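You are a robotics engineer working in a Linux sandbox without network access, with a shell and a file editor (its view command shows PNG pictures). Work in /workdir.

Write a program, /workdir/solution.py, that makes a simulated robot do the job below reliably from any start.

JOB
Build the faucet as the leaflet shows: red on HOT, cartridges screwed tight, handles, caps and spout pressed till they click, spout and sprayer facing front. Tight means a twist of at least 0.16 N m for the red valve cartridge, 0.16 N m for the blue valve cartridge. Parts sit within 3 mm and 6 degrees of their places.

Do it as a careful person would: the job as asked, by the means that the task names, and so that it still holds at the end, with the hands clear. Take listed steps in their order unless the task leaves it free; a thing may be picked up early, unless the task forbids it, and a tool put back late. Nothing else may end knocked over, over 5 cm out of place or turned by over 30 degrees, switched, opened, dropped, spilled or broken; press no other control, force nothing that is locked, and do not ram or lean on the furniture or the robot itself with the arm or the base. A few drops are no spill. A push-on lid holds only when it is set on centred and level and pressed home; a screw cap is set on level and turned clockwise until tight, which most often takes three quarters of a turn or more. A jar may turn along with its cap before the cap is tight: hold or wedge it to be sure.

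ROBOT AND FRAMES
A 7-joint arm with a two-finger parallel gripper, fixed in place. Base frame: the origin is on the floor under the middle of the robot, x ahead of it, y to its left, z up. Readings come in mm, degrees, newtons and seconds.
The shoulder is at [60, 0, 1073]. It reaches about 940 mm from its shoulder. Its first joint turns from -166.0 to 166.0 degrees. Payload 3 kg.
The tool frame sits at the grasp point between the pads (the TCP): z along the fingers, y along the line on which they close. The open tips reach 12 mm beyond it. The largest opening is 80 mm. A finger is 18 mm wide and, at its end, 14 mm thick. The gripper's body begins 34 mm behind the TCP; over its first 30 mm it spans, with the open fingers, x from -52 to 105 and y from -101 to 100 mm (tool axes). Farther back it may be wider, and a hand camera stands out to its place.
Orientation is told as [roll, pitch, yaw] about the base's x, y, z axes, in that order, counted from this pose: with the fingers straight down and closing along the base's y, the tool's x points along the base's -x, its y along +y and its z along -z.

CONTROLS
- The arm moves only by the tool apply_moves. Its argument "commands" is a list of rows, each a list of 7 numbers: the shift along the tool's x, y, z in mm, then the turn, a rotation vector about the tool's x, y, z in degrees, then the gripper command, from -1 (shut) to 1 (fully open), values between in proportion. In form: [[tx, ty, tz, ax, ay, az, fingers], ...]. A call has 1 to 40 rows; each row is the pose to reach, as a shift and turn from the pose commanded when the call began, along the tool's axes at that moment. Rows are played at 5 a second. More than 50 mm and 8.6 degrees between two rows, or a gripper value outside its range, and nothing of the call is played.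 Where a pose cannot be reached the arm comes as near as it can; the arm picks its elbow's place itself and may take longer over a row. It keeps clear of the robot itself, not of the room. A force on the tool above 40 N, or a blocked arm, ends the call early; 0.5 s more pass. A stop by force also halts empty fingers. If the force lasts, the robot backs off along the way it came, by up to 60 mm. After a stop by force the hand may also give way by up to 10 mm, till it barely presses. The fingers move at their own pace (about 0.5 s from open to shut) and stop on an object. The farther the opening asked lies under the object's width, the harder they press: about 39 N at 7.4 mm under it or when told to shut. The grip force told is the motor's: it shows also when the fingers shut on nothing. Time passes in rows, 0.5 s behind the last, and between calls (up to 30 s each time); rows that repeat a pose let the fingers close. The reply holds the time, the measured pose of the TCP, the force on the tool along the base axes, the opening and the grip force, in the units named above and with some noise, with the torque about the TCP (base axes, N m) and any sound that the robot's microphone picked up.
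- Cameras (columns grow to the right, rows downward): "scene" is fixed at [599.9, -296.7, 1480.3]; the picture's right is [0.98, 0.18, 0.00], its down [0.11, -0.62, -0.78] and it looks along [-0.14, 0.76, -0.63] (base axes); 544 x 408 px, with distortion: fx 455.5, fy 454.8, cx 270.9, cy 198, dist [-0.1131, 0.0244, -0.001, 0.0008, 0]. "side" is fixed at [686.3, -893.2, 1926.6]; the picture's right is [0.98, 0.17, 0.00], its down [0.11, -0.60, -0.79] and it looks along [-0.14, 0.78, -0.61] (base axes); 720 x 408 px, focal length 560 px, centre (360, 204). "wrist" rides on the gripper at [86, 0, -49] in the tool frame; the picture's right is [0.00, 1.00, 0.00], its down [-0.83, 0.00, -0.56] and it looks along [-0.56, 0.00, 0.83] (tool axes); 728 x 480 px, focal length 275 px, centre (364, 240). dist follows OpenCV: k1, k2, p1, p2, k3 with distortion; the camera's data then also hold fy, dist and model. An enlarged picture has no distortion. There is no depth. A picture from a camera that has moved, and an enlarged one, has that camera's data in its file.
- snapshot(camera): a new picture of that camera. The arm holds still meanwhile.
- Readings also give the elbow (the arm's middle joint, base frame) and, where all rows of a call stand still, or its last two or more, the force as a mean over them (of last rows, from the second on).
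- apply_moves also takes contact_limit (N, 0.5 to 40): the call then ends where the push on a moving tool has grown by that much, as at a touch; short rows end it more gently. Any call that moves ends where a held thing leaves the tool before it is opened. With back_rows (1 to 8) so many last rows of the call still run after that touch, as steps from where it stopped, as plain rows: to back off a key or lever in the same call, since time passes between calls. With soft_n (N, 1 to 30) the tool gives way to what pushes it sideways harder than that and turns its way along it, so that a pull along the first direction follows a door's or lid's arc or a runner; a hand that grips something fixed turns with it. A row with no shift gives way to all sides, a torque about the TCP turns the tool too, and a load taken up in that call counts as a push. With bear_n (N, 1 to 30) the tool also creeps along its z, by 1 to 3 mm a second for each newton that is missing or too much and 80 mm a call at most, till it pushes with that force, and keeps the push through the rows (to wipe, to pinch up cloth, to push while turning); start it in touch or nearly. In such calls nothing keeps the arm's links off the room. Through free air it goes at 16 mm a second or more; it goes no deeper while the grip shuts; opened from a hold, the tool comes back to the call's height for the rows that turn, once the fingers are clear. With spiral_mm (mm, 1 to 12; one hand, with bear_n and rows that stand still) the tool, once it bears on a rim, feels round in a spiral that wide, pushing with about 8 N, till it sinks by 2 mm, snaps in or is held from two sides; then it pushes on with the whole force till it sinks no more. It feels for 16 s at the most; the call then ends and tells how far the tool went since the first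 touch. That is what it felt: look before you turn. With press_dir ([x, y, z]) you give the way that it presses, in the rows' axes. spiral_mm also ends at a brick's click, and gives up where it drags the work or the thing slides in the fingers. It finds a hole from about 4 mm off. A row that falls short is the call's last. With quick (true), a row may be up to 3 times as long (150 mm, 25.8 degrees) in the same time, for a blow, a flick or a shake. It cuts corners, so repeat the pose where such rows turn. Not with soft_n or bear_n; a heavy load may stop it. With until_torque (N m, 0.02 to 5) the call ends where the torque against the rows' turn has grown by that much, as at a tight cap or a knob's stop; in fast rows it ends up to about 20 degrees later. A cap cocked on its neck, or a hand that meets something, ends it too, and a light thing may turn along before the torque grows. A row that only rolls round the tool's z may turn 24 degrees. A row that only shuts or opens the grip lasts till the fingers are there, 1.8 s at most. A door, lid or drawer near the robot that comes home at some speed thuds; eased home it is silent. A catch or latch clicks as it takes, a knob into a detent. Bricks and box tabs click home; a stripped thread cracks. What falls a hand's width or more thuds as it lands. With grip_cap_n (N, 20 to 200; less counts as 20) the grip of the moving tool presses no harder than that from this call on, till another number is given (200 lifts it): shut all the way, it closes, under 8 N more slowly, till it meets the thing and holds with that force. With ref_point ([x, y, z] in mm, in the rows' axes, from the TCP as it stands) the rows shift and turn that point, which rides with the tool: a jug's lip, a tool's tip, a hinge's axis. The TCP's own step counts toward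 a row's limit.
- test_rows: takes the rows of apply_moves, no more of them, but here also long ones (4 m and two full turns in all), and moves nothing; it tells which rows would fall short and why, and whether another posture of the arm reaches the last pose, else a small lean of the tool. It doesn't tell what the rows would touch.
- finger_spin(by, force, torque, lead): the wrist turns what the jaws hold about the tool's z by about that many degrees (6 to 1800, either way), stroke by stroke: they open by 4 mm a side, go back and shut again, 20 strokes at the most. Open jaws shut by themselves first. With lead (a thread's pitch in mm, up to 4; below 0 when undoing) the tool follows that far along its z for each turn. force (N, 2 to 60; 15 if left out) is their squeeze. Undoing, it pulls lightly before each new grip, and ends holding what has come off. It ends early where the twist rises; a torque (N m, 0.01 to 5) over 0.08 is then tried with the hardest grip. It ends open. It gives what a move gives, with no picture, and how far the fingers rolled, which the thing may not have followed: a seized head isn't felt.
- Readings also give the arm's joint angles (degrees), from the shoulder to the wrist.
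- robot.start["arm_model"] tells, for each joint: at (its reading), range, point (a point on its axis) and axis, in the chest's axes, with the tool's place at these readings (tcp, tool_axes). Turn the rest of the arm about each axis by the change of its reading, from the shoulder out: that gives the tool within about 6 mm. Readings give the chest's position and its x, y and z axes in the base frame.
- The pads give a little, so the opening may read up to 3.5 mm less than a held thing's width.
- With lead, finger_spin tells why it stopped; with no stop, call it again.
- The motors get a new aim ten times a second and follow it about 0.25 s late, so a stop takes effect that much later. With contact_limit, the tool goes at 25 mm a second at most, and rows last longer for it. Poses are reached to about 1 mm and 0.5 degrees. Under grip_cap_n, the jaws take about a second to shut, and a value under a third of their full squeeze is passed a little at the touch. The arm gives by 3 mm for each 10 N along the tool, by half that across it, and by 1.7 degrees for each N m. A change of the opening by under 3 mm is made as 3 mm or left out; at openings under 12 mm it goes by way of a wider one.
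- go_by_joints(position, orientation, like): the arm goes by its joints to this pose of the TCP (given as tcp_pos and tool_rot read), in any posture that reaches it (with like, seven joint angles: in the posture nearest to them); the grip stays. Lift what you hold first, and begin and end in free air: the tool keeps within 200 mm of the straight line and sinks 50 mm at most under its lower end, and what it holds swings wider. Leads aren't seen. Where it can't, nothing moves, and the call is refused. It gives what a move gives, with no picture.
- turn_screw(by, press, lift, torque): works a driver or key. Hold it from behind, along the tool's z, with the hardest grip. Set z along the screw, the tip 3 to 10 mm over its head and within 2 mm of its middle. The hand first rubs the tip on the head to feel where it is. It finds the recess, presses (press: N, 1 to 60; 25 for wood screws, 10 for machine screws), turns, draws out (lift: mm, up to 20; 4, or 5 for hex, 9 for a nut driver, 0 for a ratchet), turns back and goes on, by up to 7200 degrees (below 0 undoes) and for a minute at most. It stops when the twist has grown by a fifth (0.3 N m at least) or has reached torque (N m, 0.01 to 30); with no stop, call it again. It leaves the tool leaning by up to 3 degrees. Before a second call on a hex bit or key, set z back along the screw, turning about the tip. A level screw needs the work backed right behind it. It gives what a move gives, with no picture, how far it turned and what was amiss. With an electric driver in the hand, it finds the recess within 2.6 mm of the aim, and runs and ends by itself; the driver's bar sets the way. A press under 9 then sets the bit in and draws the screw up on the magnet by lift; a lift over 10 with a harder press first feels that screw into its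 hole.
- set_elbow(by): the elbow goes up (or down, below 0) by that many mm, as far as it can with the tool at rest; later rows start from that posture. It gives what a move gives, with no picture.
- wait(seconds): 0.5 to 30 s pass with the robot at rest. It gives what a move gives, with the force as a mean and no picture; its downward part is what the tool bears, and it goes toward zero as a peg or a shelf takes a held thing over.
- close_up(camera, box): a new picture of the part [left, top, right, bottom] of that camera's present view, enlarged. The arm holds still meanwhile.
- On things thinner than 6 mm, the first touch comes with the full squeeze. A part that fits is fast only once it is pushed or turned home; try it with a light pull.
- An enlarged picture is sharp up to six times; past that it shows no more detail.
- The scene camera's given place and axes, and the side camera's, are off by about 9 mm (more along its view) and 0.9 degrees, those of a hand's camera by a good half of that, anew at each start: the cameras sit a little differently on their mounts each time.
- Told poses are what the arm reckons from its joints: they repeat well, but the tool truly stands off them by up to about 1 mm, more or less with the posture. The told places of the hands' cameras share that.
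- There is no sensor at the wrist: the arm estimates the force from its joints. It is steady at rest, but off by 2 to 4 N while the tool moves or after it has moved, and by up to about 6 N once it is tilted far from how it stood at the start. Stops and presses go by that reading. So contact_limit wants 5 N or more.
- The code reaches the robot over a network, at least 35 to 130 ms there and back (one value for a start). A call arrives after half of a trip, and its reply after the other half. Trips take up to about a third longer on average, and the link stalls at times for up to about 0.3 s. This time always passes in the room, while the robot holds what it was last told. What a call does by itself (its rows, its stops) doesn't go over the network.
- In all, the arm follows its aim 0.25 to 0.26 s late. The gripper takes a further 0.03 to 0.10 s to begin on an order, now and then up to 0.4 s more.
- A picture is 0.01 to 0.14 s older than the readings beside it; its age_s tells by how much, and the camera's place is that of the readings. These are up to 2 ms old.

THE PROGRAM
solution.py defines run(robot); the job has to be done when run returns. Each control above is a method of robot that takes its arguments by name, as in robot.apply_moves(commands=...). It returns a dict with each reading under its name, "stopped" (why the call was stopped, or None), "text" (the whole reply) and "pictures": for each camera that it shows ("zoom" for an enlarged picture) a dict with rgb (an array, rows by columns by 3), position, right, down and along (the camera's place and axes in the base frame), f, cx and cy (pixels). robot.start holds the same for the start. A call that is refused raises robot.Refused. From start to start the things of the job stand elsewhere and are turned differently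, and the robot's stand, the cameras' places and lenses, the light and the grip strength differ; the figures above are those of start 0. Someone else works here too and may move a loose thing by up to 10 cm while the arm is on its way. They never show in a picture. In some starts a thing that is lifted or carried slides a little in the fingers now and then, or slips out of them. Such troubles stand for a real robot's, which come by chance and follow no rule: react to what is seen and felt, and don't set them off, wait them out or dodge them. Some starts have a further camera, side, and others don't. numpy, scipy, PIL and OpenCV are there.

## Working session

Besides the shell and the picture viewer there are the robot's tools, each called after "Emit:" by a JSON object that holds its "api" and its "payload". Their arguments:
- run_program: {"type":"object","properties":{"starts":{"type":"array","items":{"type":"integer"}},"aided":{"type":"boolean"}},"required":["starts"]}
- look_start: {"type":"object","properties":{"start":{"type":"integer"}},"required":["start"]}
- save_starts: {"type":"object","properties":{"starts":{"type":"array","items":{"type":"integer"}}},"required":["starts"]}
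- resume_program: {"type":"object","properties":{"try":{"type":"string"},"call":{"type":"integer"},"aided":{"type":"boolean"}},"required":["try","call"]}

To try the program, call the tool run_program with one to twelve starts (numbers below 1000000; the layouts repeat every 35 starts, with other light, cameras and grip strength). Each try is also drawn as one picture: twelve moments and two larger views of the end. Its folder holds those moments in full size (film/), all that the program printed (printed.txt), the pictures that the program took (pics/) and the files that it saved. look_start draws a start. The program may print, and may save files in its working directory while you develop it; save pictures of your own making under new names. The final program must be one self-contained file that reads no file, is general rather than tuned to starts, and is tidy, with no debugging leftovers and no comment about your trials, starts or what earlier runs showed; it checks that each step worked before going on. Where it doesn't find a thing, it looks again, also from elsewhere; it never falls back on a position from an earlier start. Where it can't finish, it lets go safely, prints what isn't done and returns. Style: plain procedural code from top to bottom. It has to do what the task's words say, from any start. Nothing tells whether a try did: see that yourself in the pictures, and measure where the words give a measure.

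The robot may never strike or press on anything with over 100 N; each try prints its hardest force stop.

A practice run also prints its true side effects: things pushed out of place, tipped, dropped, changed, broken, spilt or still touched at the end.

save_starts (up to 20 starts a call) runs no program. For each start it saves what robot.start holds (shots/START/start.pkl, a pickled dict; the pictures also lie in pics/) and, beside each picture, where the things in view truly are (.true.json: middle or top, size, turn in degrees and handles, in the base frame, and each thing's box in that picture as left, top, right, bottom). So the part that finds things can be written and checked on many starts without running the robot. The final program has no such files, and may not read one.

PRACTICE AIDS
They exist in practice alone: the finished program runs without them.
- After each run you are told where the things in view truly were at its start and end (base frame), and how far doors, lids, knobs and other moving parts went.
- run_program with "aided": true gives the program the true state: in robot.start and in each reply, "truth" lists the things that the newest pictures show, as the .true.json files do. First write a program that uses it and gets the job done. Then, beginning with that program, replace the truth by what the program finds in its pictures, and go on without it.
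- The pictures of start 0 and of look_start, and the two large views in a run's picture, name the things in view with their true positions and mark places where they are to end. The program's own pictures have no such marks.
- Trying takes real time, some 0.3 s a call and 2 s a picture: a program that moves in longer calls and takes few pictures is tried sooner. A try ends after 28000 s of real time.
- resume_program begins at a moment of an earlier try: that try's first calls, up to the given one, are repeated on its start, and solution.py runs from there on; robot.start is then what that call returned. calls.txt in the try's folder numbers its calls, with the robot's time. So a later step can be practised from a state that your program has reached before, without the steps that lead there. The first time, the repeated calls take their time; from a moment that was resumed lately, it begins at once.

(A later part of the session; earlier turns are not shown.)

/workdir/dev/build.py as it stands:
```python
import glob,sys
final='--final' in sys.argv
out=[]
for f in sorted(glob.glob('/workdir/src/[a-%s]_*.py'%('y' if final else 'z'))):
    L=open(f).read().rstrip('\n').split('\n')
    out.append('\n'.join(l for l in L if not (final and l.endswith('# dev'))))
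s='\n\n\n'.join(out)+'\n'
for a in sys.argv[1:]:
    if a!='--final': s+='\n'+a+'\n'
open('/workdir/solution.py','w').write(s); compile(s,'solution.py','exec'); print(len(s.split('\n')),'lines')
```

```bash
cd /workdir && ls && wc -l src/*.py && python3 dev/build.py && python3 -c "import ast;ast.parse(open('solution.py').read())" && cat src/a_vision.py
```

```text
dev
pics
runs
shots
solution.py
src
start0
  382 src/a_vision.py
  187 src/b_find.py
  306 src/c_plan.py
  121 src/d_move.py
  270 src/e_look.py
  358 src/f_job.py
   37 src/z_dev.py
 1661 total
1674 lines
"""Builds the faucet kit: finds the parts with the hand camera, then fits them in the leaflet's order.

Lengths are in mm and angles in degrees. A pose is a pair (position, rotation matrix).
"""
from itertools import product

import cv2
import numpy as np
from scipy.spatial.transform import Rotation


UP = np.array([0., 0., 1.])
DARK, RED, BLUE, BRASS, PLAIN, SEAM = range(6)


class Trouble(Exception):
    """A step did not come out as it should."""


# ---------------------------------------------------------------- poses

def unit(v):
    return v / (np.linalg.norm(v, axis=-1, keepdims=True) + 1e-12)


def turn(vector):
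    return Rotation.from_rotvec(np.array(vector, float), degrees=True).as_matrix()


def turn_of(rot):
    return Rotation.from_matrix(rot).as_rotvec(degrees=True)


def yawed(angle):
    return turn([0, 0, angle])


def angle_between(a, b):
    return np.degrees(np.arccos(np.clip(unit(a) @ unit(b), -1, 1)))


def swing(a, b):
    """The shortest turn that takes direction a to direction b."""
    axis = np.cross(a, b)
    return turn(angle_between(a, b) * unit(axis if axis.any() else np.cross(a, [1, 2, 3])))


def chain(a, b):
    return a[0] + a[1] @ b[0], a[1] @ b[1]


def inverse(a):
    return -a[1].T @ a[0], a[1].T


def point_of(pose, point):
    return pose[0] + np.array(point, float) @ pose[1].T


def shifted(pose, by):
    return pose[0] + by, pose[1]


# ---------------------------------------------------------------- shapes of the kit

def solid(profile, at=(0, 0, 0), axis=(0, 0, 1)):
    """A solid of revolution from rows (radius, height, tint of the stretch that follows)."""
    profile = np.array(profile, float)
    low = profile[:, 1].min() - 1
    fill = np.zeros((int((profile[:, 1].max() - low + 2) * 4), int((profile[:, 0].max() + 2) * 4)), np.uint8)
    cv2.fillPoly(fill, [np.round((profile[:, :2] - [0, low]) * 4).astype(np.int32)], 1)
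    drums = [(z0, z1, max(r0, r1)) for (r0, z0, _), (r1, z1, _) in zip(profile, profile[1:]) if z1 > z0 + 0.5]
    return dict(profile=profile, at=np.array(at, float), axes=swing(UP, np.array(axis, float)).T, low=low, drums=drums,
                fill=cv2.erode(fill, np.ones((3, 3), np.uint8)))


def cartridge_shape(tint):
    return [solid([(0, 0, BRASS), (8, 0, BRASS), (8.75, 1, BRASS), (8.75, 14.1, BRASS), (13.45, 14.1, BRASS),
                   (13.45, 25.9, tint), (13.3, 30.6, tint), (4.9, 30.8, BRASS), (4.9, 52.1, BRASS),
                   (3.9, 53.1, BRASS), (0, 53.1, BRASS)])]


def handle_shape(tint):
    return [solid([(0, 0, DARK), (13.6, 0, DARK), (13.6, 0.7, tint), (13.6, 7.3, DARK), (22.1, 14.4, DARK),
                   (22.1, 26.8, DARK), (18.5, 31.4, DARK), (16.5, 31.4, tint), (12.4, 31.4, DARK),
                   (4.1, 31.4, BRASS), (4.1, 38, BRASS), (3.1, 39, BRASS), (0, 39, BRASS)])]


def cap_shape(tint):
    return [solid([(0, 0, tint), (9.5, 0, tint), (9.5, 11.1, tint), (8.8, 12.1, tint), (7.2, 12.9, tint),
                   (4.2, 13.7, tint), (0, 14, tint)])]


def cover_shape():
    return [solid([(0, 0, DARK), (23.9, 0, DARK), (23.9, 2.5, DARK), (21.45, 6.6, DARK), (21.45, 28.2, DARK),
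                   (17.8, 36.3, DARK), (0, 36.3, DARK)])]


def collar_shape():
    return [solid([(0, 0, DARK), (21.9, 0, DARK), (21.9, 17.8, DARK), (0, 17.8, DARK)])]


def arc_point(angle):
    """A point on the middle line of the spout's bend, 0 at the stem and 180 at the nozzle."""
    return np.array([0, 58 * np.cos(np.radians(angle)) - 58, 151 + 58 * np.sin(np.radians(angle))])


def spout_shape():
    shape = [solid([(0, 0, DARK), (14.8, 0, DARK), (14.8, 50.7, DARK), (10.1, 54.7, DARK), (10.1, 151, SEAM), (0, 151, SEAM)]),
             solid([(0, 113, DARK), (12.2, 113, DARK), (12.2, 137, DARK), (10.1, 137, DARK), (10.1, 151, SEAM),
                    (0, 151, SEAM)], (0, -116, 0))]
    for angle in range(0, 180, 15):
        run = arc_point(angle + 15) - arc_point(angle)
        length = np.linalg.norm(run)
        shape.append(solid([(0, 0, SEAM), (10.1, 0, DARK), (10.1, length, SEAM), (0, length, SEAM)], arc_point(angle), run))
    return shape


def sprayer_shape():
    return [solid([(0, 0, DARK), (9.8, 0, DARK), (9.8, 23, DARK), (14.8, 23, DARK), (14.8, 32.4, DARK),
                   (12.4, 35.6, DARK), (13.3, 103.5, DARK), (10.3, 107.5, DARK), (0, 107.5, DARK)]),
            solid([(0, 0, DARK), (10.7, 0, DARK), (14.6, 30.9, DARK), (12, 30.9, PLAIN), (0, 30.9, PLAIN)],
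                  (0, 1.5, 102.6), (0, -0.962, -0.272))]


def seat_solid(x):
    return solid([(0, 36.3, PLAIN), (13.7, 36.3, BRASS), (13.7, 49.8, BRASS), (13, 50.5, BRASS), (10.4, 50.5, BRASS),
                  (9.7, 49.8, PLAIN), (9.7, 37.3, PLAIN), (0, 37.3, PLAIN)], (x, 0, 0))


def dot_solid(x, tint):
    return solid([(0, 21.3, PLAIN), (6, 21.3, PLAIN), (6, 22.3, PLAIN), (4.9, 22.3, tint), (0, 22.3, tint)], (x, -41.8, 0))


# The body's frame: origin under the middle of its slab, x from HOT to the sprayer's holder, y to its back.
HOT, POST, COLD, HOLDER = -135, -35, 65, 140
BODY = [seat_solid(HOT), seat_solid(COLD),
        solid([(0, 36.3, PLAIN), (7.7, 36.3, BRASS), (7.7, 78.7, BRASS), (6.7, 79.7, BRASS), (0, 79.7, BRASS)], (POST, 0, 0)),
        solid([(0, 22.3, DARK), (18.8, 22.3, DARK), (18.8, 47.3, DARK), (18.1, 48, DARK), (0, 48, DARK)], (HOLDER, 0, 0)),
        dot_solid(-166, RED), dot_solid(34, BLUE)]


def inside(piece, points):
    q = (points - piece['at']) @ piece['axes'].T
    row = np.clip((q[..., 2] - piece['low']) * 4 + 0.5, 0, piece['fill'].shape[0] - 1).astype(int)
    column = np.minimum(np.hypot(q[..., 0], q[..., 1]) * 4 + 0.5, piece['fill'].shape[1] - 1).astype(int)
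    return piece['fill'][row, column] > 0


def skin(shape, inset=0.0, around=8, spacing=12):
    """Points just under a shape's surface, with their tints, but for those that a later solid encloses."""
    rows = np.zeros((0, 4))
    for piece in shape:
        rows = rows[~inside(piece, rows[:, :3])]
        for (r0, z0, tint), (r1, z1, _) in zip(piece['profile'], piece['profile'][1:]):
            length = np.hypot(r1 - r0, z1 - z0)
            for share in np.linspace(0, 1, 2 + int(length / spacing)) if length > 1.5 else []:
                r = max(0, r0 + share * (r1 - r0) - inset * (z1 - z0) / length)
                z = z0 + share * (z1 - z0) + inset * (r1 - r0) / length
                a = np.arange(around) * 2 * np.pi / around
                ring = np.c_[r * np.cos(a), r * np.sin(a), z + 0 * a] @ piece['axes'] + piece['at']
                rows = np.vstack([rows, np.c_[ring, tint + 0 * a]])
    return np.unique(rows.round(1), axis=0)


def moved(shape, by):
    return [dict(piece, at=piece['at'] + by) for piece in shape]


def plain(shape):
    """The shape as something that hides edges and shows none."""
    return [dict(piece, profile=piece['profile'] * [1, 1, 0] + [0, 0, PLAIN]) for piece in shape]


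def make_kind(name, shape, middle, **facts):
    points = np.unique(skin(shape)[:, :3], axis=0)
    return dict(name=name, shape=shape, skin=points, middle=np.array(middle, float),
                size=np.linalg.norm(points - middle, axis=1).max(), **facts)


# middle: the point to grip; width: across it. The heights are those of the part's foot over the kit board:
# hover to aim from, entry where it first meets its mate, rest where it slides to, home where it ends.
def cartridge(name, tint):
    return make_kind(name, cartridge_shape(tint), rank=2, round=True, middle=(0, 0, 24.5), width=27, stem=(43, 10),
                     hover=63, entry=50.5, rest=41, home=36.5, joint='thread')


def handle(name, tint):
    return make_kind(name, handle_shape(tint), rank=2, round=True, middle=(0, 0, 21), width=44,
                     hover=105, entry=89.6, rest=74, home=72.5, joint='click')


def cap(name, tint):
    return make_kind(name, cap_shape(tint), rank=3, round=True, middle=(0, 0, 6), width=19,
                     hover=123, entry=111.5, rest=106, home=104, joint='click')


COVER = make_kind('valve cover', cover_shape(), rank=4, round=True, middle=(0, 0, 19), width=43,
                  hover=98, entry=67.5, rest=36.2, home=36.2, joint='loose')
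COLLAR = make_kind('spout collar', collar_shape(), rank=4, round=True, middle=(0, 0, 9), width=44,
                   hover=94, entry=79.7, rest=36.2, home=36.2, joint='loose')
SPOUT = make_kind('spout', spout_shape(), rank=0, round=False, middle=(0, -40, 140), width=21,
                  hover=92, entry=79.7, rest=55.3, home=54, joint='click', stand=34)
SPRAYER = make_kind('sprayer', sprayer_shape(), rank=1, round=False, middle=(0, 0, 75), width=27,
                    hover=60, entry=48, rest=22.3, home=22.3, joint='loose', stand=20)

STEPS = [(cartridge('red cartridge', RED), HOT), (cartridge('blue cartridge', BLUE), COLD),
         (COVER, HOT), (COVER, COLD),
         (handle('red handle', RED), HOT), (handle('blue handle', BLUE), COLD),
         (cap('red cap', RED), HOT), (cap('blue cap', BLUE), COLD),
         (COLLAR, POST), (SPOUT, POST), (SPRAYER, HOLDER)]


# ---------------------------------------------------------------- fitting outlines to pictures

def make_view(picture, mount):
    """A picture split into tints. mount is the shared correction (shift, turn) of its camera's told pose."""
    rgb = picture['rgb'].astype(np.float32)
    red, green, blue = np.log(rgb + 16).transpose(2, 0, 1)
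    tints = np.dstack([-(red + green + blue) / 3, red - green, blue - red, green - blue])
    return dict(rgb=cv2.GaussianBlur(rgb, (0, 0), 0.6), tints=tints, blurred={}, clear=np.ones(red.shape, np.uint8),
                mount=mount, place=np.array(picture['position'], float), f=picture['f'],
                axes=np.array([picture['right'], picture['down'], picture['along']], float),
                middle=np.array([picture['cx'], picture['cy']]))


def camera(view):
    return view['place'] + view['mount'][:3] @ view['axes'], turn(view['mount'][3:]) @ view['axes']


def project(view, points):
    eye, axes = camera(view)
    q = (points - eye) @ axes.T
    depth = np.maximum(q[..., 2], 1.0)
    return q[..., :2] / depth[..., None] * view['f'] + view['middle'], depth


def in_sight(view, pixels):
    height, width = view['clear'].shape
    shown = (pixels > 3).all(-1) & (pixels < [width - 4, height - 4]).all(-1)
    shown[shown] = view['clear'][pixels[shown][:, 1].astype(int), pixels[shown][:, 0].astype(int)] > 0
    return shown


def screened(view, groups):
    """The view without what lies behind groups of balls (x, y, z, radius)."""
    clear = view['clear'].copy()
    ring = np.array([yawed(angle)[:2, 0] for angle in range(0, 360, 30)])
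    for balls in groups:
        pixels, depth = project(view, balls[:, :3])
        if depth.min() > 20:
            corners = pixels[:, None] + ring * (balls[:, 3] * view['f'] / depth + 2)[:, None, None]
            cv2.fillConvexPoly(clear, cv2.convexHull(corners.reshape(-1, 2).astype(np.int32)), 0)
    return dict(view, clear=clear)


def behind(view, things):
    """The view without what the things hide."""
    groups = [point_of(thing['pose'], skin([piece], spacing=99)[:, :3]) for thing in things for piece in thing['kind']['shape']]
    return screened(view, [np.c_[points, np.full(len(points), 2)] for points in groups])


def solid_edges(piece, eye):
    """Rows (point, direction along the edge, direction off the surface, tint) of a solid's rims and silhouettes."""
    eye = piece['axes'] @ (eye - piece['at'])
    corners, tint = piece['profile'][:, :2], piece['profile'][:-1, 2]
    runs = np.diff(corners, axis=0)
    lengths = np.linalg.norm(runs, axis=1)
    runs = runs / lengths[:, None]
    normals = runs[:, ::-1] * [1, -1]
    distance, bearing = np.hypot(eye[0], eye[1]), np.arctan2(eye[1], eye[0])
    rows = []
    for i, (r, z) in enumerate(corners[:-1]):
        if i and r > 0 and SEAM not in tint[i - 1:i + 1]:
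            a = np.linspace(0, 2 * np.pi, int(28 + 1.5 * round(r)), endpoint=False)
            c, s, o = np.cos(a), np.sin(a), np.zeros_like(a)
            facing = [normals[k, 0] * (distance * np.cos(a - bearing) - r) + normals[k, 1] * (eye[2] - z) > 0
                      for k in (i - 1, i)]
            convex = runs[i - 1] @ normals[i] > 0
            for k, sign in ((0, 1), (1, -1)):
                out, up = sign * runs[i - 1 + k]
                own, other = tint[i - 1 + k], tint[i - k]
                shows = facing[k] & np.where(facing[1 - k], own != other and (own != DARK or other == PLAIN), convex)
                rows.append(np.array([r * c, r * s, z + o, -s, c, o, out * c, out * s, up + o, own + o]).T[shows])
        if normals[i, 0] > 0.3 and lengths[i] > 1.9:
            count = max(1, int(lengths[i] / 2 + 0.3))
            rs, zs = (corners[i] + np.outer((np.arange(count) + 0.5) / count * lengths[i], runs[i])).T
            cosine = (rs - normals[i, 1] * (eye[2] - zs) / normals[i, 0]) / distance
            for sign in (1, -1):
                a = bearing + sign * np.arccos(np.clip(cosine, -1, 1))
                c, s, o = np.cos(a), np.sin(a), np.zeros_like(a)
                rows.append(np.array([rs * c, rs * s, zs, runs[i, 0] * c, runs[i, 0] * s, runs[i, 1] + o, normals[i, 0] * c,
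                                      normals[i, 0] * s, normals[i, 1] + o, tint[i] + o]).T[abs(cosine) < 1])
    rows = np.vstack(rows)
    rows[:, :9] = (rows[:, :9].reshape(-1, 3, 3) @ piece['axes']).reshape(-1, 9)
    rows[:, :3] += piece['at']
    return rows[rows[:, 9] < PLAIN]


def hidden(shape, points, eye):
    """Which points the shape hides from the eye."""
    steps = np.r_[np.arange(1, 12, 0.75), np.arange(12, 70, 2.5), np.arange(70, 240 if len(shape) > 12 else 0, 6)]
    rays = points[:, None] + unit(eye - points)[:, None] * steps[:, None]
    return np.any([inside(piece, rays).any(1) for piece in shape], 0)


def outline(shape, pose, view):
    """The shape's visible edge points with their pixels, outward directions, mm per pixel and tints."""
    eye = point_of(inverse(pose), camera(view)[0])
    rows = np.vstack([solid_edges(piece, eye) for piece in shape])
    rows = rows[in_sight(view, project(view, point_of(pose, rows[:, :3]))[0])]
    rows = rows[~hidden(shape, rows[:, :3], eye)]
    points = point_of(pose, rows[:, :3] + 0.05 * np.array([0 * rows[:, :3], rows[:, 3:6], rows[:, 6:9]]))
    (pixels, along, off), depth = project(view, points)
    normals = unit(along - pixels)[:, ::-1] * [1, -1]
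    normals *= np.sign((normals * (off - pixels)).sum(1))[:, None]
    return points[0], pixels, normals, depth[0] / view['f'], rows[:, 9].astype(int)


def sample(image, pixels, normals, offsets):
    at = (pixels[:, None] - 0.5 + normals[:, None] * offsets[..., None]).astype(np.float32)
    return cv2.remap(image, at[..., 0], at[..., 1], cv2.INTER_LINEAR, borderMode=cv2.BORDER_REPLICATE)


def find_edges(view, pixels, normals, tint, reach):
    """How many pixels along each normal the tint falls off, and how clearly."""
    step = max(0.7, reach / 10)
    level = int(round(np.log2(max(step, 1.0))))
    if level not in view['blurred']:
        view['blurred'][level] = cv2.GaussianBlur(view['tints'], (0, 0), 0.7 * 2 ** level)
    count = max(3, int(reach / step))
    offsets = np.arange(-count - 1, count + 2) * step
    each = np.arange(len(pixels))
    values = sample(view['blurred'][level], pixels, normals, np.r_[offsets[0] - step, offsets, offsets[-1] + step])
    drop = values[each, :-2, tint] - values[each, 2:, tint]
    peak = (drop[:, 1:-1] >= drop[:, :-2]) & (drop[:, 1:-1] >= drop[:, 2:])
    merit = np.minimum(drop, 0.25 + 0.2 * drop)[:, 1:-1] * peak * np.exp(-0.7 * (offsets[1:-1] / offsets[-2]) ** 2)
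    best = merit.argmax(1) + 1
    shift = offsets[best]
    # Blur shifts an edge in the logarithmic tints, so its exact place is taken from the plain colours.
    for _ in range(2):
        colours = sample(view['rgb'], pixels, normals, shift[:, None] + np.linspace(-2, 2, 9))
        contrast = colours[:, 0] - colours[:, -1]
        share = ((colours - colours[:, -1:]) * contrast[:, None]).sum(2) / ((contrast ** 2).sum(1)[:, None] + 1)
        shift = shift + 0.5 * (np.clip(share, 0, 1).sum(1) - 4.5)
    return shift, np.clip((drop[each, best] - 0.03) / 0.12, 0, 1) * (merit.max(1) > 0)


def fit(shape, pose, views, slack, reaches, pivot=(0, 0, 0), frame=np.eye(3), mount_slack=(0,) * 6):
    """Moves the pose till the shape's outline lies on the pictures' edges; gives it with the share that matches.

    slack is how unsure the pose is: three shifts and three turns about the pivot, along the frame's axes.
    With mount_slack the mount of the views' camera is fitted too.
    """
    slack = np.r_[slack, mount_slack] + 1e-9
    pivot = np.array(pivot, float)
    centre, rot, gone, score = point_of(pose, pivot), pose[1], np.zeros(12), 0
    for reach in reaches:
        rows = []
        for view in views:
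            points, pixels, normals, scale, tint = outline(shape, (centre - rot @ pivot, rot), view)
            if len(points) < 8:
                continue
            shift, trust = find_edges(view, pixels, normals, tint, reach / np.median(scale))
            eye, axes = camera(view)
            seen = np.c_[normals, -(normals * (pixels - view['middle'])).sum(1) / view['f']]
            push = seen @ axes
            rows.append(np.c_[push @ frame, np.radians(np.cross(points - centre, push) @ frame), -seen,
                              np.radians(np.cross((points - eye) @ axes.T, seen)), shift * scale, trust, scale])
        if not rows:
            return pose, 0
        rows = np.vstack(rows)
        slope, (miss, trust, scale) = rows[:, :12] * slack, rows[:, 12:].T
        step = np.zeros(12)
        for spread in (0.6, 0.6, 0.6, 0.3, 0.3, 0.3, 0.3):
            weight = 4 * trust / (1 + scale ** 2) / (1 + ((miss - slope @ step) / (reach * spread)) ** 2) ** 2
            step = np.linalg.solve((slope.T * weight) @ slope + np.eye(12), (slope.T * weight) @ miss - gone)
        score = np.mean(trust * (abs(miss - slope @ step) < np.hypot(0.5, 0.6 * scale)))
        gone, step = gone + step, step * slack
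        centre, rot = centre + frame @ step[:3], turn(frame @ step[3:6]) @ rot
        views[0]['mount'] += step[6:]
    return (centre - rot @ pivot, rot), score
```

```bash
cd /workdir && cat src/b_find.py src/c_plan.py
```

```text
# ---------------------------------------------------------------- finding things in a set of views

CELL, LAYER = 4, 8


def marks(view, spread):
    """How surely each pixel or one near it is dark, red, blue or brass, and whether it is clear of the hand."""
    tints = cv2.GaussianBlur(view['tints'], (0, 0), 0.7)
    darkness = tints[..., DARK]
    ground = cv2.morphologyEx(cv2.medianBlur(darkness, 5), cv2.MORPH_OPEN, np.ones((61, 61), np.uint8))
    excess = tints - np.median(tints[darkness < np.percentile(darkness, 40)], 0)
    excess[..., DARK] = darkness - ground
    excess[..., RED] -= 0.7 * np.maximum(excess[..., BRASS], 0)
    sure = np.clip((excess - [0.35, 0.15, 0.2, 0.3]) / [0.4, 0.25, 0.25, 0.25], 0, 1)
    sure = cv2.dilate(sure.astype(np.float32), np.ones((spread, spread), np.uint8))
    return sure * view['clear'][..., None], view['clear'].astype(np.float32)


def grid(frame, half_x, half_y, z):
    x, y = np.meshgrid(np.arange(-half_x, half_x, CELL), np.arange(-half_y, half_y, CELL), indexing='ij')
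    return point_of(frame, np.dstack([x, y, z + 0 * x]))


def mosaic(views, images, points):
    """The mean over the views of what their (image, weight) pairs show at a grid of points."""
    total = count = 0
    for view, (image, weight) in zip(views, images):
        at = (project(view, points)[0] - 0.5).astype(np.float32)
        total = total + cv2.remap(image, at, None, cv2.INTER_LINEAR)
        count = count + cv2.remap(weight, at, None, cv2.INTER_LINEAR)[..., None]
    return total, count


def carve(views, frame, half_x, half_y, heights, spread=1):
    """A volume that tells for each cell how well the views agree on each tint there."""
    images = [marks(view, spread) for view in views]
    points = np.array([grid(frame, half_x, half_y, z) for z in heights])
    layers = [mosaic(views, images, layer) for layer in points]
    cells = np.array([(total / np.maximum(count, 2)) ** 2 for total, count in layers])
    return dict(cells=cells, points=points, frame=frame, bottom=heights[0])


def search(volume, shape, stances, count):
    """The likeliest poses of a shape in the volume. A stance is a rotation with the height of the origin."""
    rows = skin(shape, 3, 4, 25)
    rows = rows[rows[:, 3] < PLAIN]
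    tints = rows[:, 3].astype(int)
    shares = (1 / np.bincount(tints)[tints] / len(set(tints))).astype(np.float32)
    centre = rows[:, :3].mean(0) * [1, 1, 0] + [0, 0, (rows[:, 2].min() + rows[:, 2].max()) / 2]
    pad = int(np.linalg.norm(rows[:, :3] - centre, axis=1).max() / CELL) + 2
    cells = {tint: np.pad(volume['cells'][..., tint], ((0, 0), (pad, pad), (pad, pad))) for tint in set(tints)}
    layers, width, depth = volume['cells'].shape[:3]
    peaks = []
    for rot, height in stances:
        offsets = np.round(((rows[:, :3] - centre) @ rot.T)[:, :2] / CELL).astype(int) + pad
        levels = np.clip(np.round((rows[:, :3] @ rot[2] + height - volume['bottom']) / LAYER), 0, layers - 1).astype(int)
        score = sum(share * cells[tint][level, i:i + width, j:j + depth]
                    for share, tint, level, (i, j) in zip(shares, tints, levels, offsets))
        score = cv2.GaussianBlur(score, (0, 0), 0.8)
        for _ in range(count):
            i, j = np.unravel_index(score.argmax(), score.shape)
            turned = volume['frame'][1] @ rot
            place = volume['points'][0, i, j] + UP * (height - volume['bottom']) - (turned @ centre) * [1, 1, 0]
            peaks.append((score[i, j], (place, turned), place + turned @ centre))
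            score[max(0, i - 8):i + 9, max(0, j - 8):j + 9] = 0
    chosen = []
    for score, pose, middle in sorted(peaks, key=lambda peak: -peak[0]):
        alike = [angle_between(pose[1][:, 1], other[1][:, 1]) + angle_between(pose[1][:, 2], other[1][:, 2]) < 30
                 for other, near in chosen if np.linalg.norm(middle - near) < 25]
        if score > 0.1 and not any(alike) and len(alike) < 4 and len(chosen) < count:
            chosen.append((pose, middle))
    return [pose for pose, _ in chosen]


def find_body(views, frame, shape):
    """The pose of the faucet body, with what is built on it so far, or None."""
    volume = carve(views, frame, 520, 320, np.arange(-24, 132, LAYER), 7)
    deck = [solid([(0, 26, DARK), (28, 26, DARK), (28, 38, DARK), (0, 38, DARK)], (x, 0, 0)) for x in (-85, 15)]
    stances = [(yawed(yaw), height) for yaw in range(0, 360, 4) for height in (-24, -12, 0, 12, 24)]
    guesses = search(volume, [piece for piece in shape if piece['at'][1] == 0] + deck, stances, 6)
    fits = [fit(shape, pose, views, (8, 8, 8, 0, 0, 3), (14, 10, 7, 5, 4), (0, 0, 40)) for pose in guesses]
    pose, score = max(fits, key=lambda found: found[1], default=(None, 0))
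    return pose if score > 0.16 else None


def find_board(views, body):
    """The pose of the kit board's top: its grey rectangle on the warmer table, y away from the robot."""
    images = [((view['tints'] - np.median(view['tints'], (0, 1))) * view['clear'][..., None], view['clear'])
              for view in views]
    images = [(image.astype(np.float32), weight.astype(np.float32)) for image, weight in images]
    best = (-1, None)
    for yaw in np.arange(-40, 40, 1.5):
        frame = (body[0], yawed(bearing_of(body[0]) - 90 + yaw))
        points = grid(frame, 600, 340, -4)
        total, count = mosaic(views, images, points)
        grey = total[..., BLUE] / np.maximum(count[..., 0], 0.1)
        score = 0
        for axis, half, length in ((0, 420, 330), (1, 165, 840)):
            rise = np.clip(np.roll(grey, -2, axis) - np.roll(grey, 2, axis), -0.04, 0.04)
            rise = cv2.blur(rise, (length // CELL, 1) if axis == 0 else (1, length // CELL)) * length
            score = score + np.roll(rise, half // CELL, axis) - np.roll(rise, -(half // CELL), axis)
        score[np.linalg.norm(points - body[0], axis=2) > 170] = -1
        if score.max() > best[0]:
            best = score.max(), (points[np.unravel_index(score.argmax(), score.shape)] + 4 * UP, frame[1])
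    return best[1]


def stances_of(kind, upright):
    """The ways in which a kind of part may stand, or else lie."""
    yaws = range(0, 360, 30 if kind['round'] else 6)
    if upright:
        rots = [np.eye(3)] if kind['round'] else [yawed(yaw) for yaw in yaws]
    elif kind['round']:
        rots = [yawed(yaw) @ turn([0, 90, 0]) for yaw in yaws] + [turn([180, 0, 0])]
    else:
        rots = [yawed(yaw) @ turn([0, side, 0]) for yaw in yaws for side in (90, -90)]
    return [(rot, -(kind['skin'] @ rot[2]).min()) for rot in rots]


def nearest_views(views, point, count):
    seen = [view for view in views if in_sight(view, project(view, point[None])[0])[0]]
    return sorted(seen, key=lambda view: project(view, point)[1] / view['f'])[:count]


def refit(kind, pose, views, reaches):
    """Fits a loose part that may lean any way."""
    slack = (8, 8, 5, 12, 12, 12) if kind['round'] else (8, 8, 3, 3, 3, 10)
    return fit(kind['shape'], pose, views, slack, reaches, kind['middle'])


def middle_of(thing):
    return point_of(thing['pose'], thing['kind']['middle'])


def likely_poses(kind, volume, views, count, levels):
    """Fitted poses of a kind with their scores; the search ends once so many clear ones are found."""
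    found, clear = [], []
    for upright in (True, False):
        if len(clear) < count:
            stances = [(rot, height + level) for rot, height in stances_of(kind, upright) for level in levels]
            for guess in search(volume, kind['shape'], stances, (4 if upright else 10) + 2 * len(levels)):
                middle = point_of(guess, kind['middle'])
                if len(clear) < count and all(np.linalg.norm(middle - other) > 22 for other in clear):
                    pose, score = refit(kind, guess, nearest_views(views, middle, 4), (12, 9, 6, 4, 3, 2.5))
                    score += 0.1 * (pose[1][2, 2] > 0.98)
                    if score > 0.35:
                        found.append((pose, score))
                    if score > 0.8:
                        clear.append(point_of(pose, kind['middle']))
    return found


def still_there(thing, views):
    kind = thing['kind']
    pose, score = fit(kind['shape'], thing['pose'], nearest_views(views, middle_of(thing), 4), (2, 2, 2, 1, 1, 1), (4, 3, 2.5),
                      kind['middle'])
    return score > 0.5 and max(apart(pose, thing['pose'])) < 4


def is_near(thing, others):
    return any(np.linalg.norm(middle_of(thing) - middle_of(other)) < 17 for other in others)


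def find_parts(views, volume, wanted, kept, refuted, levels):
    """Things (kind and pose) for as many of the wanted kinds as the views show, beginning with the kept ones.

    levels are the heights over the board on which the things may rest.
    """
    things, missing = [], [kind['name'] for kind in wanted]
    for rank in range(-1, 5):
        kinds = {kind['name']: kind for kind in wanted if kind['rank'] == rank and kind['name'] in missing}.values()
        found = [dict(kind=kind, pose=pose, score=score, rise=50) for kind in kinds
                 for pose, score in likely_poses(kind, volume, views, missing.count(kind['name']) + len(refuted), levels)]
        for thing in kept if rank < 0 else sorted(found, key=lambda each: -each['score']):
            barred = things + [other for other in refuted if other['kind'] is thing['kind']]
            if thing['kind']['name'] in missing and not is_near(thing, barred):
                things.append(thing)
                missing.remove(thing['kind']['name'])
                blank(volume, blocks_of(thing['kind']['shape'], thing['pose']))
    return things


def blank(volume, blocks):
    """Takes what the blocks explain out of the volume."""
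    lit = volume['cells'].max(3) > 0.02
    lit[lit] = gaps(volume['points'][lit], blocks) < 7
    volume['cells'][lit] = 0
# ---------------------------------------------------------------- room and reach

SHOULDER = np.array([60., 0., 1073.])
TOOL_DOWN = np.diag([-1., 1., -1.])
GAP = 6
APPROACH = 45
SWING_RISE = 6
REAR = 192

# The kit board's stands: x, y, radius, height.
STANDS = [(-240, 80, 13, 14), (240, 80, 13, 14), (-350, 120, 20, 34), (340, 100, 15, 20)]

# Balls (x, y, z, radius) round the palm, the camera and the wrist, in the tool's frame.
PALM = np.array([(x, y, -34, 4) for x in (-21, 0, 21) for y in np.linspace(-100, 100, 11)]
                + [(0, y, -72, 36) for y in np.linspace(-72, 72, 5)] + [(-36, y, -60, 23) for y in (-25, 0, 25)]
                + [(92, 0, -63, 23), (70, 0, -78, 19), (45, 0, -88, 19)] + [(0, 0, z, 51) for z in (-135, -170, -210, -250)])

# Balls (back from the wrist, to its right, radius) round the forearm.
FOREARM = np.array([(0, 0, 58), (0, 80, 58), (70, 85, 46), (135, 65, 49), (200, 20, 62), (270, 0, 62)])


def bearing_of(point):
    return np.degrees(np.arctan2(point[1], point[0] - SHOULDER[0]))


def radius_of(point):
    return np.hypot(point[0] - SHOULDER[0], point[1])


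def at_bearing(bearing, radius, height):
    return SHOULDER * [1, 1, 0] + yawed(bearing) @ [radius, 0, height]


def pointing(yaw, tilt=0):
    """The fingers down with the camera looking towards yaw; a tilt below 0 lifts its view."""
    return yawed(yaw) @ TOOL_DOWN @ turn([0, tilt, 0])


def backed(pose, by):
    return shifted(pose, -by * pose[1][:, 2])


def hand_balls(opening):
    finger = [(x, y, z, 0) for x in (-9, 9) for y, z in ((0, 12), (14, 12), (0, 0), (14, 0), (0, -15), (18, -15), (26, -26))]
    finger = np.array(finger + [(0, 7, z, 7) for z in (5, -6, -17)]) + [0, opening / 2, 0, 0]
    return np.vstack([finger, finger * [1, -1, 1, 1], PALM])


def block(pose, middle, half, radius=0):
    """An obstacle: a box whose upright edges are grown by a radius, so also a cylinder."""
    return np.r_[point_of(pose, middle), pose[1].ravel(), half, radius]


def blocks_of(shape, pose):
    blocks = []
    for piece in shape:
        for bottom, top, radius in piece['drums']:
            blocks.append(block(chain(pose, (piece['at'], piece['axes'].T)), (0, 0, (top + bottom) / 2),
                                (0, 0, (top - bottom) / 2), radius))
    return blocks


def body_blocks(shape, body):
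    return [block(body, (0, 0, 11.2), (175, 55, 11.2)), block(body, (POST, 0, 29), (100, 0, 7.3), 31)] + blocks_of(shape, body)


def board_blocks(board, rear):
    """The board with its stands, the table under it, the leaflet that leans behind rear and the wall on the left."""
    leaflet = chain(board, (np.array([0, rear, -12]), turn([-25, 0, 0])))
    return ([block(board, (0, 0, -6), (420, 165, 6)), block(board, (0, 150, -62), (900, 370, 50)),
             block(leaflet, (15, 20, 150), (435, 20, 150)), block(board, (-650, 0, 300), (100, 900, 600))]
            + [block(board, (x, y, height / 2), (0, 0, height / 2), radius) for x, y, radius, height in STANDS])


def gaps(points, blocks):
    """How far each point is from the nearest block, below 0 inside one; exact up to 60 mm."""
    flat, nearest = points.reshape(-1, 3), np.full(points.size // 3, 125.)
    for each in blocks:
        near = np.flatnonzero(((flat - each[:3]) ** 2).sum(1) < (np.linalg.norm(each[12:15]) + each[15] + 125) ** 2)
        x, y, z = (abs((flat[near] - each[:3]) @ each[3:12].reshape(3, 3)) - each[12:15]).T
        side = np.hypot(np.maximum(x, 0), np.maximum(y, 0)) + np.minimum(np.maximum(x, y), 0) - each[15]
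        gap = np.hypot(np.maximum(side, 0), np.maximum(z, 0)) + np.minimum(np.maximum(side, z), 0)
        nearest[near] = np.minimum(nearest[near], gap)
    return nearest.reshape(points.shape[:-1])


def postures(places, rots):
    """How the arm stands at tool poses: points on its forearm, its stretch, and its last three joints' angles."""
    along = rots[:, :, 2]
    flange = places - 207 * along
    forearm = unit(flange - SHOULDER) - 0.6 * UP
    for _ in range(3):
        out = unit(forearm - along * (forearm * along).sum(1, keepdims=True))
        wrist = flange - 88 * out
        span = np.linalg.norm(wrist - SHOULDER, axis=1, keepdims=True)
        ahead = unit(wrist - SHOULDER)
        above = unit(UP - ahead * ahead[:, 2:])
        bend = np.arccos(np.clip((392.8 ** 2 + span ** 2 - 326.6 ** 2) / (2 * 392.8 * span), -1, 1))
        forearm = ahead * np.cos(bend + 0.211) - above * np.sin(bend + 0.211)
    upward = ahead * np.sin(bend + 0.211) + above * np.cos(bend + 0.211)
    links = wrist[:, None] - FOREARM[:, :1] * forearm[:, None] + FOREARM[:, 1:2] * np.cross(along, out)[:, None]
    twist = np.degrees(np.arctan2((along * np.cross(ahead, above)).sum(1), -(along * upward).sum(1)))
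    pitch = np.degrees(np.arccos(np.clip((along * forearm).sum(1), -1, 1)))
    roll = np.degrees(np.arctan2((out * rots[:, :, 1]).sum(1), -(out * rots[:, :, 0]).sum(1)))
    return links, span[:, 0], twist, pitch, (roll + 225) % 360 - 225


def strain(places, rots, balls, blocks):
    """How awkward each tool pose is for the arm and the room round it; infinite where it can't be taken."""
    links, span, twist, pitch, roll = postures(places, rots)
    cost = np.maximum(span - 690, 0) * 0.6 + np.maximum(25 - pitch, 0) + np.maximum(abs(roll + 45) - 135, 0) * 0.4
    able = (span < 714) & (span > 240) & (abs(twist) < 115) & (pitch > 10) & (pitch < 150) & (abs(roll + 45) < 156)
    cost[~able] = np.inf
    points = places[able, None] + balls[:, :3] @ rots[able].transpose(0, 2, 1)
    room = np.c_[gaps(points, blocks) - balls[:, 3], gaps(links[able], blocks) - FOREARM[:, 2]]
    tight = np.maximum(1 - room / (14 + np.r_[balls[:, 3], FOREARM[:, 2]] ** 0.5 * 4), 0) ** 2
    cost[able] += np.where(room.min(1, initial=99) < 1.5, np.inf, 2 * tight.sum(1) + 20 * tight.max(1, initial=0))
    return cost


def strain_of(poses, balls, blocks):
    return strain(np.array([pose[0] for pose in poses]), np.array([pose[1] for pose in poses]), balls, blocks)


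# ---------------------------------------------------------------- choosing grasps

def round_grasps(height, leans, backs, skews=(0,)):
    rows = []
    for lean, back, skew in product(leans, backs, skews):
        across = abs(np.sin(np.radians(lean)))
        if back * across < 6.5 or skew:
            rots = [pointing(spin, lean) @ yawed(skew) for spin in range(0, 360, 15)]
            rows.append(([backed((height * UP, rot), back) for rot in rots], abs(back - 3) * (1.5 + 2 * across)))
    return rows


def spout_grasps():
    spots = [(arc_point(angle), turn([angle, 0, 0]), abs(angle - 60) * 0.15) for angle in np.arange(7.5, 175, 15)]
    spots += [(height * UP, np.eye(3), 15) for height in (100, 130)]
    leans = np.r_[-142.5:-30:7.5, 37.5:150:7.5]
    ways = list(product(range(0, 360, 30), leans, [1])) + list(product((0, 180), leans, [4.5]))
    return [([backed((place, tube @ pointing(spin, lean)), back)], cost + abs(abs(lean) - 90) / 10 + abs(spin % 180 - 90) * 0.3 + back)
            for place, tube, cost in spots for spin, lean, back in ways]


def sprayer_grasps():
    ways = list(product([95], (90, 270), range(-60, 61, 5), [3]))
    ways += product((50, 65, 80), range(0, 360, 15), np.r_[-120:-30:7.5, 37.5:121:7.5], (1, 5))
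    return [([backed((height * UP, pointing(spin, lean)), back)], 0 if height == 95 else 10 + back)
            for height, spin, lean, back in ways]


def make_grip(kind, width, rows, exact):
    """Tool poses in a part's frame that close on one width, in rows that hold it alike, with a cost for each row."""
    places, rots = (np.array([[pose[i] for pose in row] for row, _ in rows]) for i in (0, 1))
    balls = hand_balls(width + 2 * GAP)
    points = places[:, :1] + balls[:, :3] @ rots[:, 0].transpose(0, 2, 1)
    free = (gaps(points, blocks_of(kind['shape'], (np.zeros(3), np.eye(3)))) - balls[:, 3]).min(1) > 1.5
    own = np.array([cost for _, cost in rows]) + (0 if exact else 40)
    return dict(width=width, exact=exact, places=places[free], rots=rots[free], own=own[free])


def grips_of(kind):
    """The exact grip with which a kind of part is fitted, and after it the rough ones that serve only to move it."""
    if 'grips' not in kind:
        leans, backs = np.arange(-180, 180, 7.5), (0.5, 3, 5.5, 8, 10.5)
        rows = round_grasps(kind['middle'][2], leans, backs) if kind['round'] else spout_grasps() if kind is SPOUT else sprayer_grasps()
        kind['grips'] = [make_grip(kind, kind['width'], rows, True)]
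        length = kind['skin'][:, 2].max()
        for skew in (30, 60, 90) if kind['round'] else ():
            rows = round_grasps(length / 2, np.r_[-120:-59:15, 60:121:15], kind['width'] / 5 + np.array([0, 3]), (skew, -skew))
            kind['grips'].append(make_grip(kind, yawed(skew)[0] @ [kind['width'], -length, 0], rows, False))
        if 'stem' in kind:
            kind['grips'].append(make_grip(kind, kind['stem'][1], round_grasps(kind['stem'][0], leans[::2], backs), False))
    return kind['grips']


def stop_costs(width, places, rots, rise, blocks):
    """The cost of tool poses at which a part is taken or left, with the ways back along the tool and up."""
    lean = np.degrees(np.arccos(np.clip(-rots[:, 2, 2], -1, 1)))
    cost = np.where(lean < 78, 0.25 * lean + 0.004 * lean ** 2 + 0.02 * abs(postures(places, rots)[4]), np.inf)
    balls = hand_balls(width + 2 * GAP)
    for back, up, weight in ((0, 0, 1), (APPROACH, 0, 0.3), (0, rise, 0.3), (APPROACH / 2, 0, 0.01), (0, rise / 2, 0.01)):
        left = np.isfinite(cost)
        cost[left] += weight * strain(places[left] - back * rots[left, :, 2] + up * UP, rots[left], balls, blocks)
    return cost


def grasp_costs(grip, pose, rise, blocks):
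    places, rots = point_of(pose, grip['places']).reshape(-1, 3), (pose[1] @ grip['rots']).reshape(-1, 3, 3)
    return stop_costs(grip['width'], places, rots, rise, blocks).reshape(grip['places'].shape[:2])


def take_costs(grip, thing, blocks):
    return grasp_costs(grip, thing['pose'], thing['rise'], blocks) + grip['own'][:, None]


def grasp_of(grip, row, column):
    return dict(width=grip['width'], exact=grip['exact'], pose=(grip['places'][row, column], grip['rots'][row, column]))


def home_site(kind, body, x, yaw=0):
    """Where a part goes on the body: its pose once it has slid down, and the rises over that to meet and to aim."""
    return dict(pose=chain(body, (np.array([x, 0, kind['rest']]), yawed(yaw))), x=x, final=yaw == 0, cost=0,
                entry=kind['entry'] - kind['rest'], hover=kind['hover'] - kind['rest'])


def board_sites(kind, board, blocks):
    """Free spots on the board where a part may lie, and a round one stand."""
    spots = point_of(board, [(x, y, 0) for x in range(-360, 361, 20) for y in range(-100, 121, 20)])
    merit = np.minimum(gaps(spots + 20 * UP, blocks[2:]), 100) - 0.1 * abs(np.array([radius_of(spot) for spot in spots]) - 560)
    stances = stances_of(kind, True) + stances_of(kind, False)[:12:2] if kind['round'] else stances_of(kind, False)[::5]
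    sites = []
    for _ in range(3):
        spot = spots[merit.argmax()]
        merit[np.linalg.norm(spots - spot, axis=1) < 130] = -999
        for rot, height in stances:
            pose = spot + height * UP - rot @ kind['middle'] * [1, 1, 0], rot
            points = point_of(pose, kind['skin'])
            if gaps(points, blocks[2:]).min() > 15 and (abs(point_of(inverse(board), points))[:, :2] < [420, 165]).all():
                sites.append(dict(pose=pose, x=None, final=False, cost=40 * (rot[2, 2] < 0.5), hover=30))
    return sites


def plan_move(thing, sites, blocks, whim, then=None):
    """The cheapest way to take a thing to one of the sites: its cost, the grasp and the site.

    whim is the size of random costs that make a second go differ from the first; then is a site to be reached later.
    """
    grips = grips_of(thing['kind'])
    takes = [take_costs(grip, thing, blocks) for grip in (grips if then else grips[:1])]
    takes = [take + whim * np.random.random((len(take), 1)) + whim * np.random.random(take.shape[1]) for take in takes]
    later = grasp_costs(grips[0], then['pose'], then['hover'], blocks).min(1) + grips[0]['own'] if then else None
    best = dict(cost=np.inf)
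    for site in sites if any(np.isfinite(take.min()) for take in takes) else []:
        onward = min((grasp_costs(grips[0], site['pose'], site['hover'], blocks).min(1) + later).min(), 250) + 30 if then else 0
        for grip, take in zip(grips, takes):
            costs = take.min(1) + site['cost'] + onward
            open_rows = costs < best['cost']
            rest = dict(grip, places=grip['places'][open_rows], rots=grip['rots'][open_rows])
            costs[open_rows] += grasp_costs(rest, site['pose'], site['hover'], blocks).min(1)
            if costs.min() < best['cost']:
                best = dict(cost=costs.min(), grasp=grasp_of(grip, costs.argmin(), take[costs.argmin()].argmin()), site=site)
    return best


def swung(pose, pivot, angle):
    return pivot + yawed(angle) @ (pose[0] - pivot), yawed(angle) @ pose[1]


def plan_swing(thing, blocks, outcome):
    """The cheapest way to swing a tall part round in its stand; outcome gives the cost that follows from its new pose."""
    kind = thing['kind']
    grip = grips_of(kind)[0]
    pivot = point_of(thing['pose'], kind['stand'] / 2 * UP)
    best = dict(cost=np.inf)
    for way in (30, -30):
        costs = 0
        for angle in range(0, 7 * way, way):
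            pose = swung(thing['pose'], pivot, angle)
            costs = np.maximum(costs, take_costs(grip, dict(pose=pose, rise=SWING_RISE), blocks)[:, 0])
            if not np.isfinite(costs.min()) or gaps(point_of(pose, kind['skin']), blocks[2:4]).min() < 8:
                break
            cost = costs.min() + abs(angle) / 10 + outcome(pose) if angle else np.inf
            if cost < best['cost']:
                best = dict(cost=cost, grasp=grasp_of(grip, costs.argmin(), 0), pivot=pivot, angle=angle)
    return best


# ---------------------------------------------------------------- choosing ways

def coordinates(pose, roll):
    """A tool pose as position, yaw and lean, with the yaw wound as the wrist's roll has it."""
    lean = swing(-UP, pose[1][:, 2])
    yaw = turn_of(lean.T @ pose[1] @ TOOL_DOWN)[2]
    near = bearing_of(pose[0]) - roll
    return np.r_[pose[0], (yaw - near + 180) % 360 - 180 + near, turn_of(lean)]


def through(stations, step):
    """Tool poses along straight lines through stations, given as coordinates."""
    poses = []
    for a, b in zip(stations, stations[1:]):
        count = int(np.ceil(max(np.linalg.norm((b - a)[:3]) / step, (abs(b - a)[3] + np.linalg.norm((b - a)[4:])) / 7.5)))
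        poses += [(q[:3], turn(q[4:]) @ pointing(q[3])) for q in np.linspace(a, b, count + 1)[1:]]
    return poses


def plan_route(start, roll, goal, balls, blocks):
    """Tool poses from start to goal that keep clear of the blocks, low and short where that can be."""
    ends = [coordinates(start, roll), coordinates(goal, postures(goal[0][None], goal[1][None])[4][0])]
    best = np.inf, None
    for rise, radius in sorted(((rise, radius) for rise in (0, 35, 80, 140, 210, 290) for radius in (990, 680, 540, 450)),
                               key=lambda way: way[0] + (990 - way[1]) / 5):
        detour = (rise + (990 - radius) / 5) * 0.05
        if detour < best[0]:
            height = max(start[0][2], goal[0][2]) + rise
            raised = [np.r_[q[:2], height, q[3:]] for q in ends]
            drawn = [np.r_[at_bearing(bearing_of(q), min(radius_of(q), radius), height), q[3:]] for q in ends]
            for stations in ([raised[0], *drawn, raised[1]], drawn):
                poses = through([ends[0], *stations, ends[1]], 18) or [goal]
                cost = strain_of(poses[1:] + [goal], balls, blocks)
                best = min(best, (cost.max() + 0.1 * cost.sum() + detour, [ends[0], *stations, ends[1]]), key=lambda each: each[0])
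    if best[1] is None:
        raise Trouble('there is no clear way for the hand')
    return through(best[1], 32)
```

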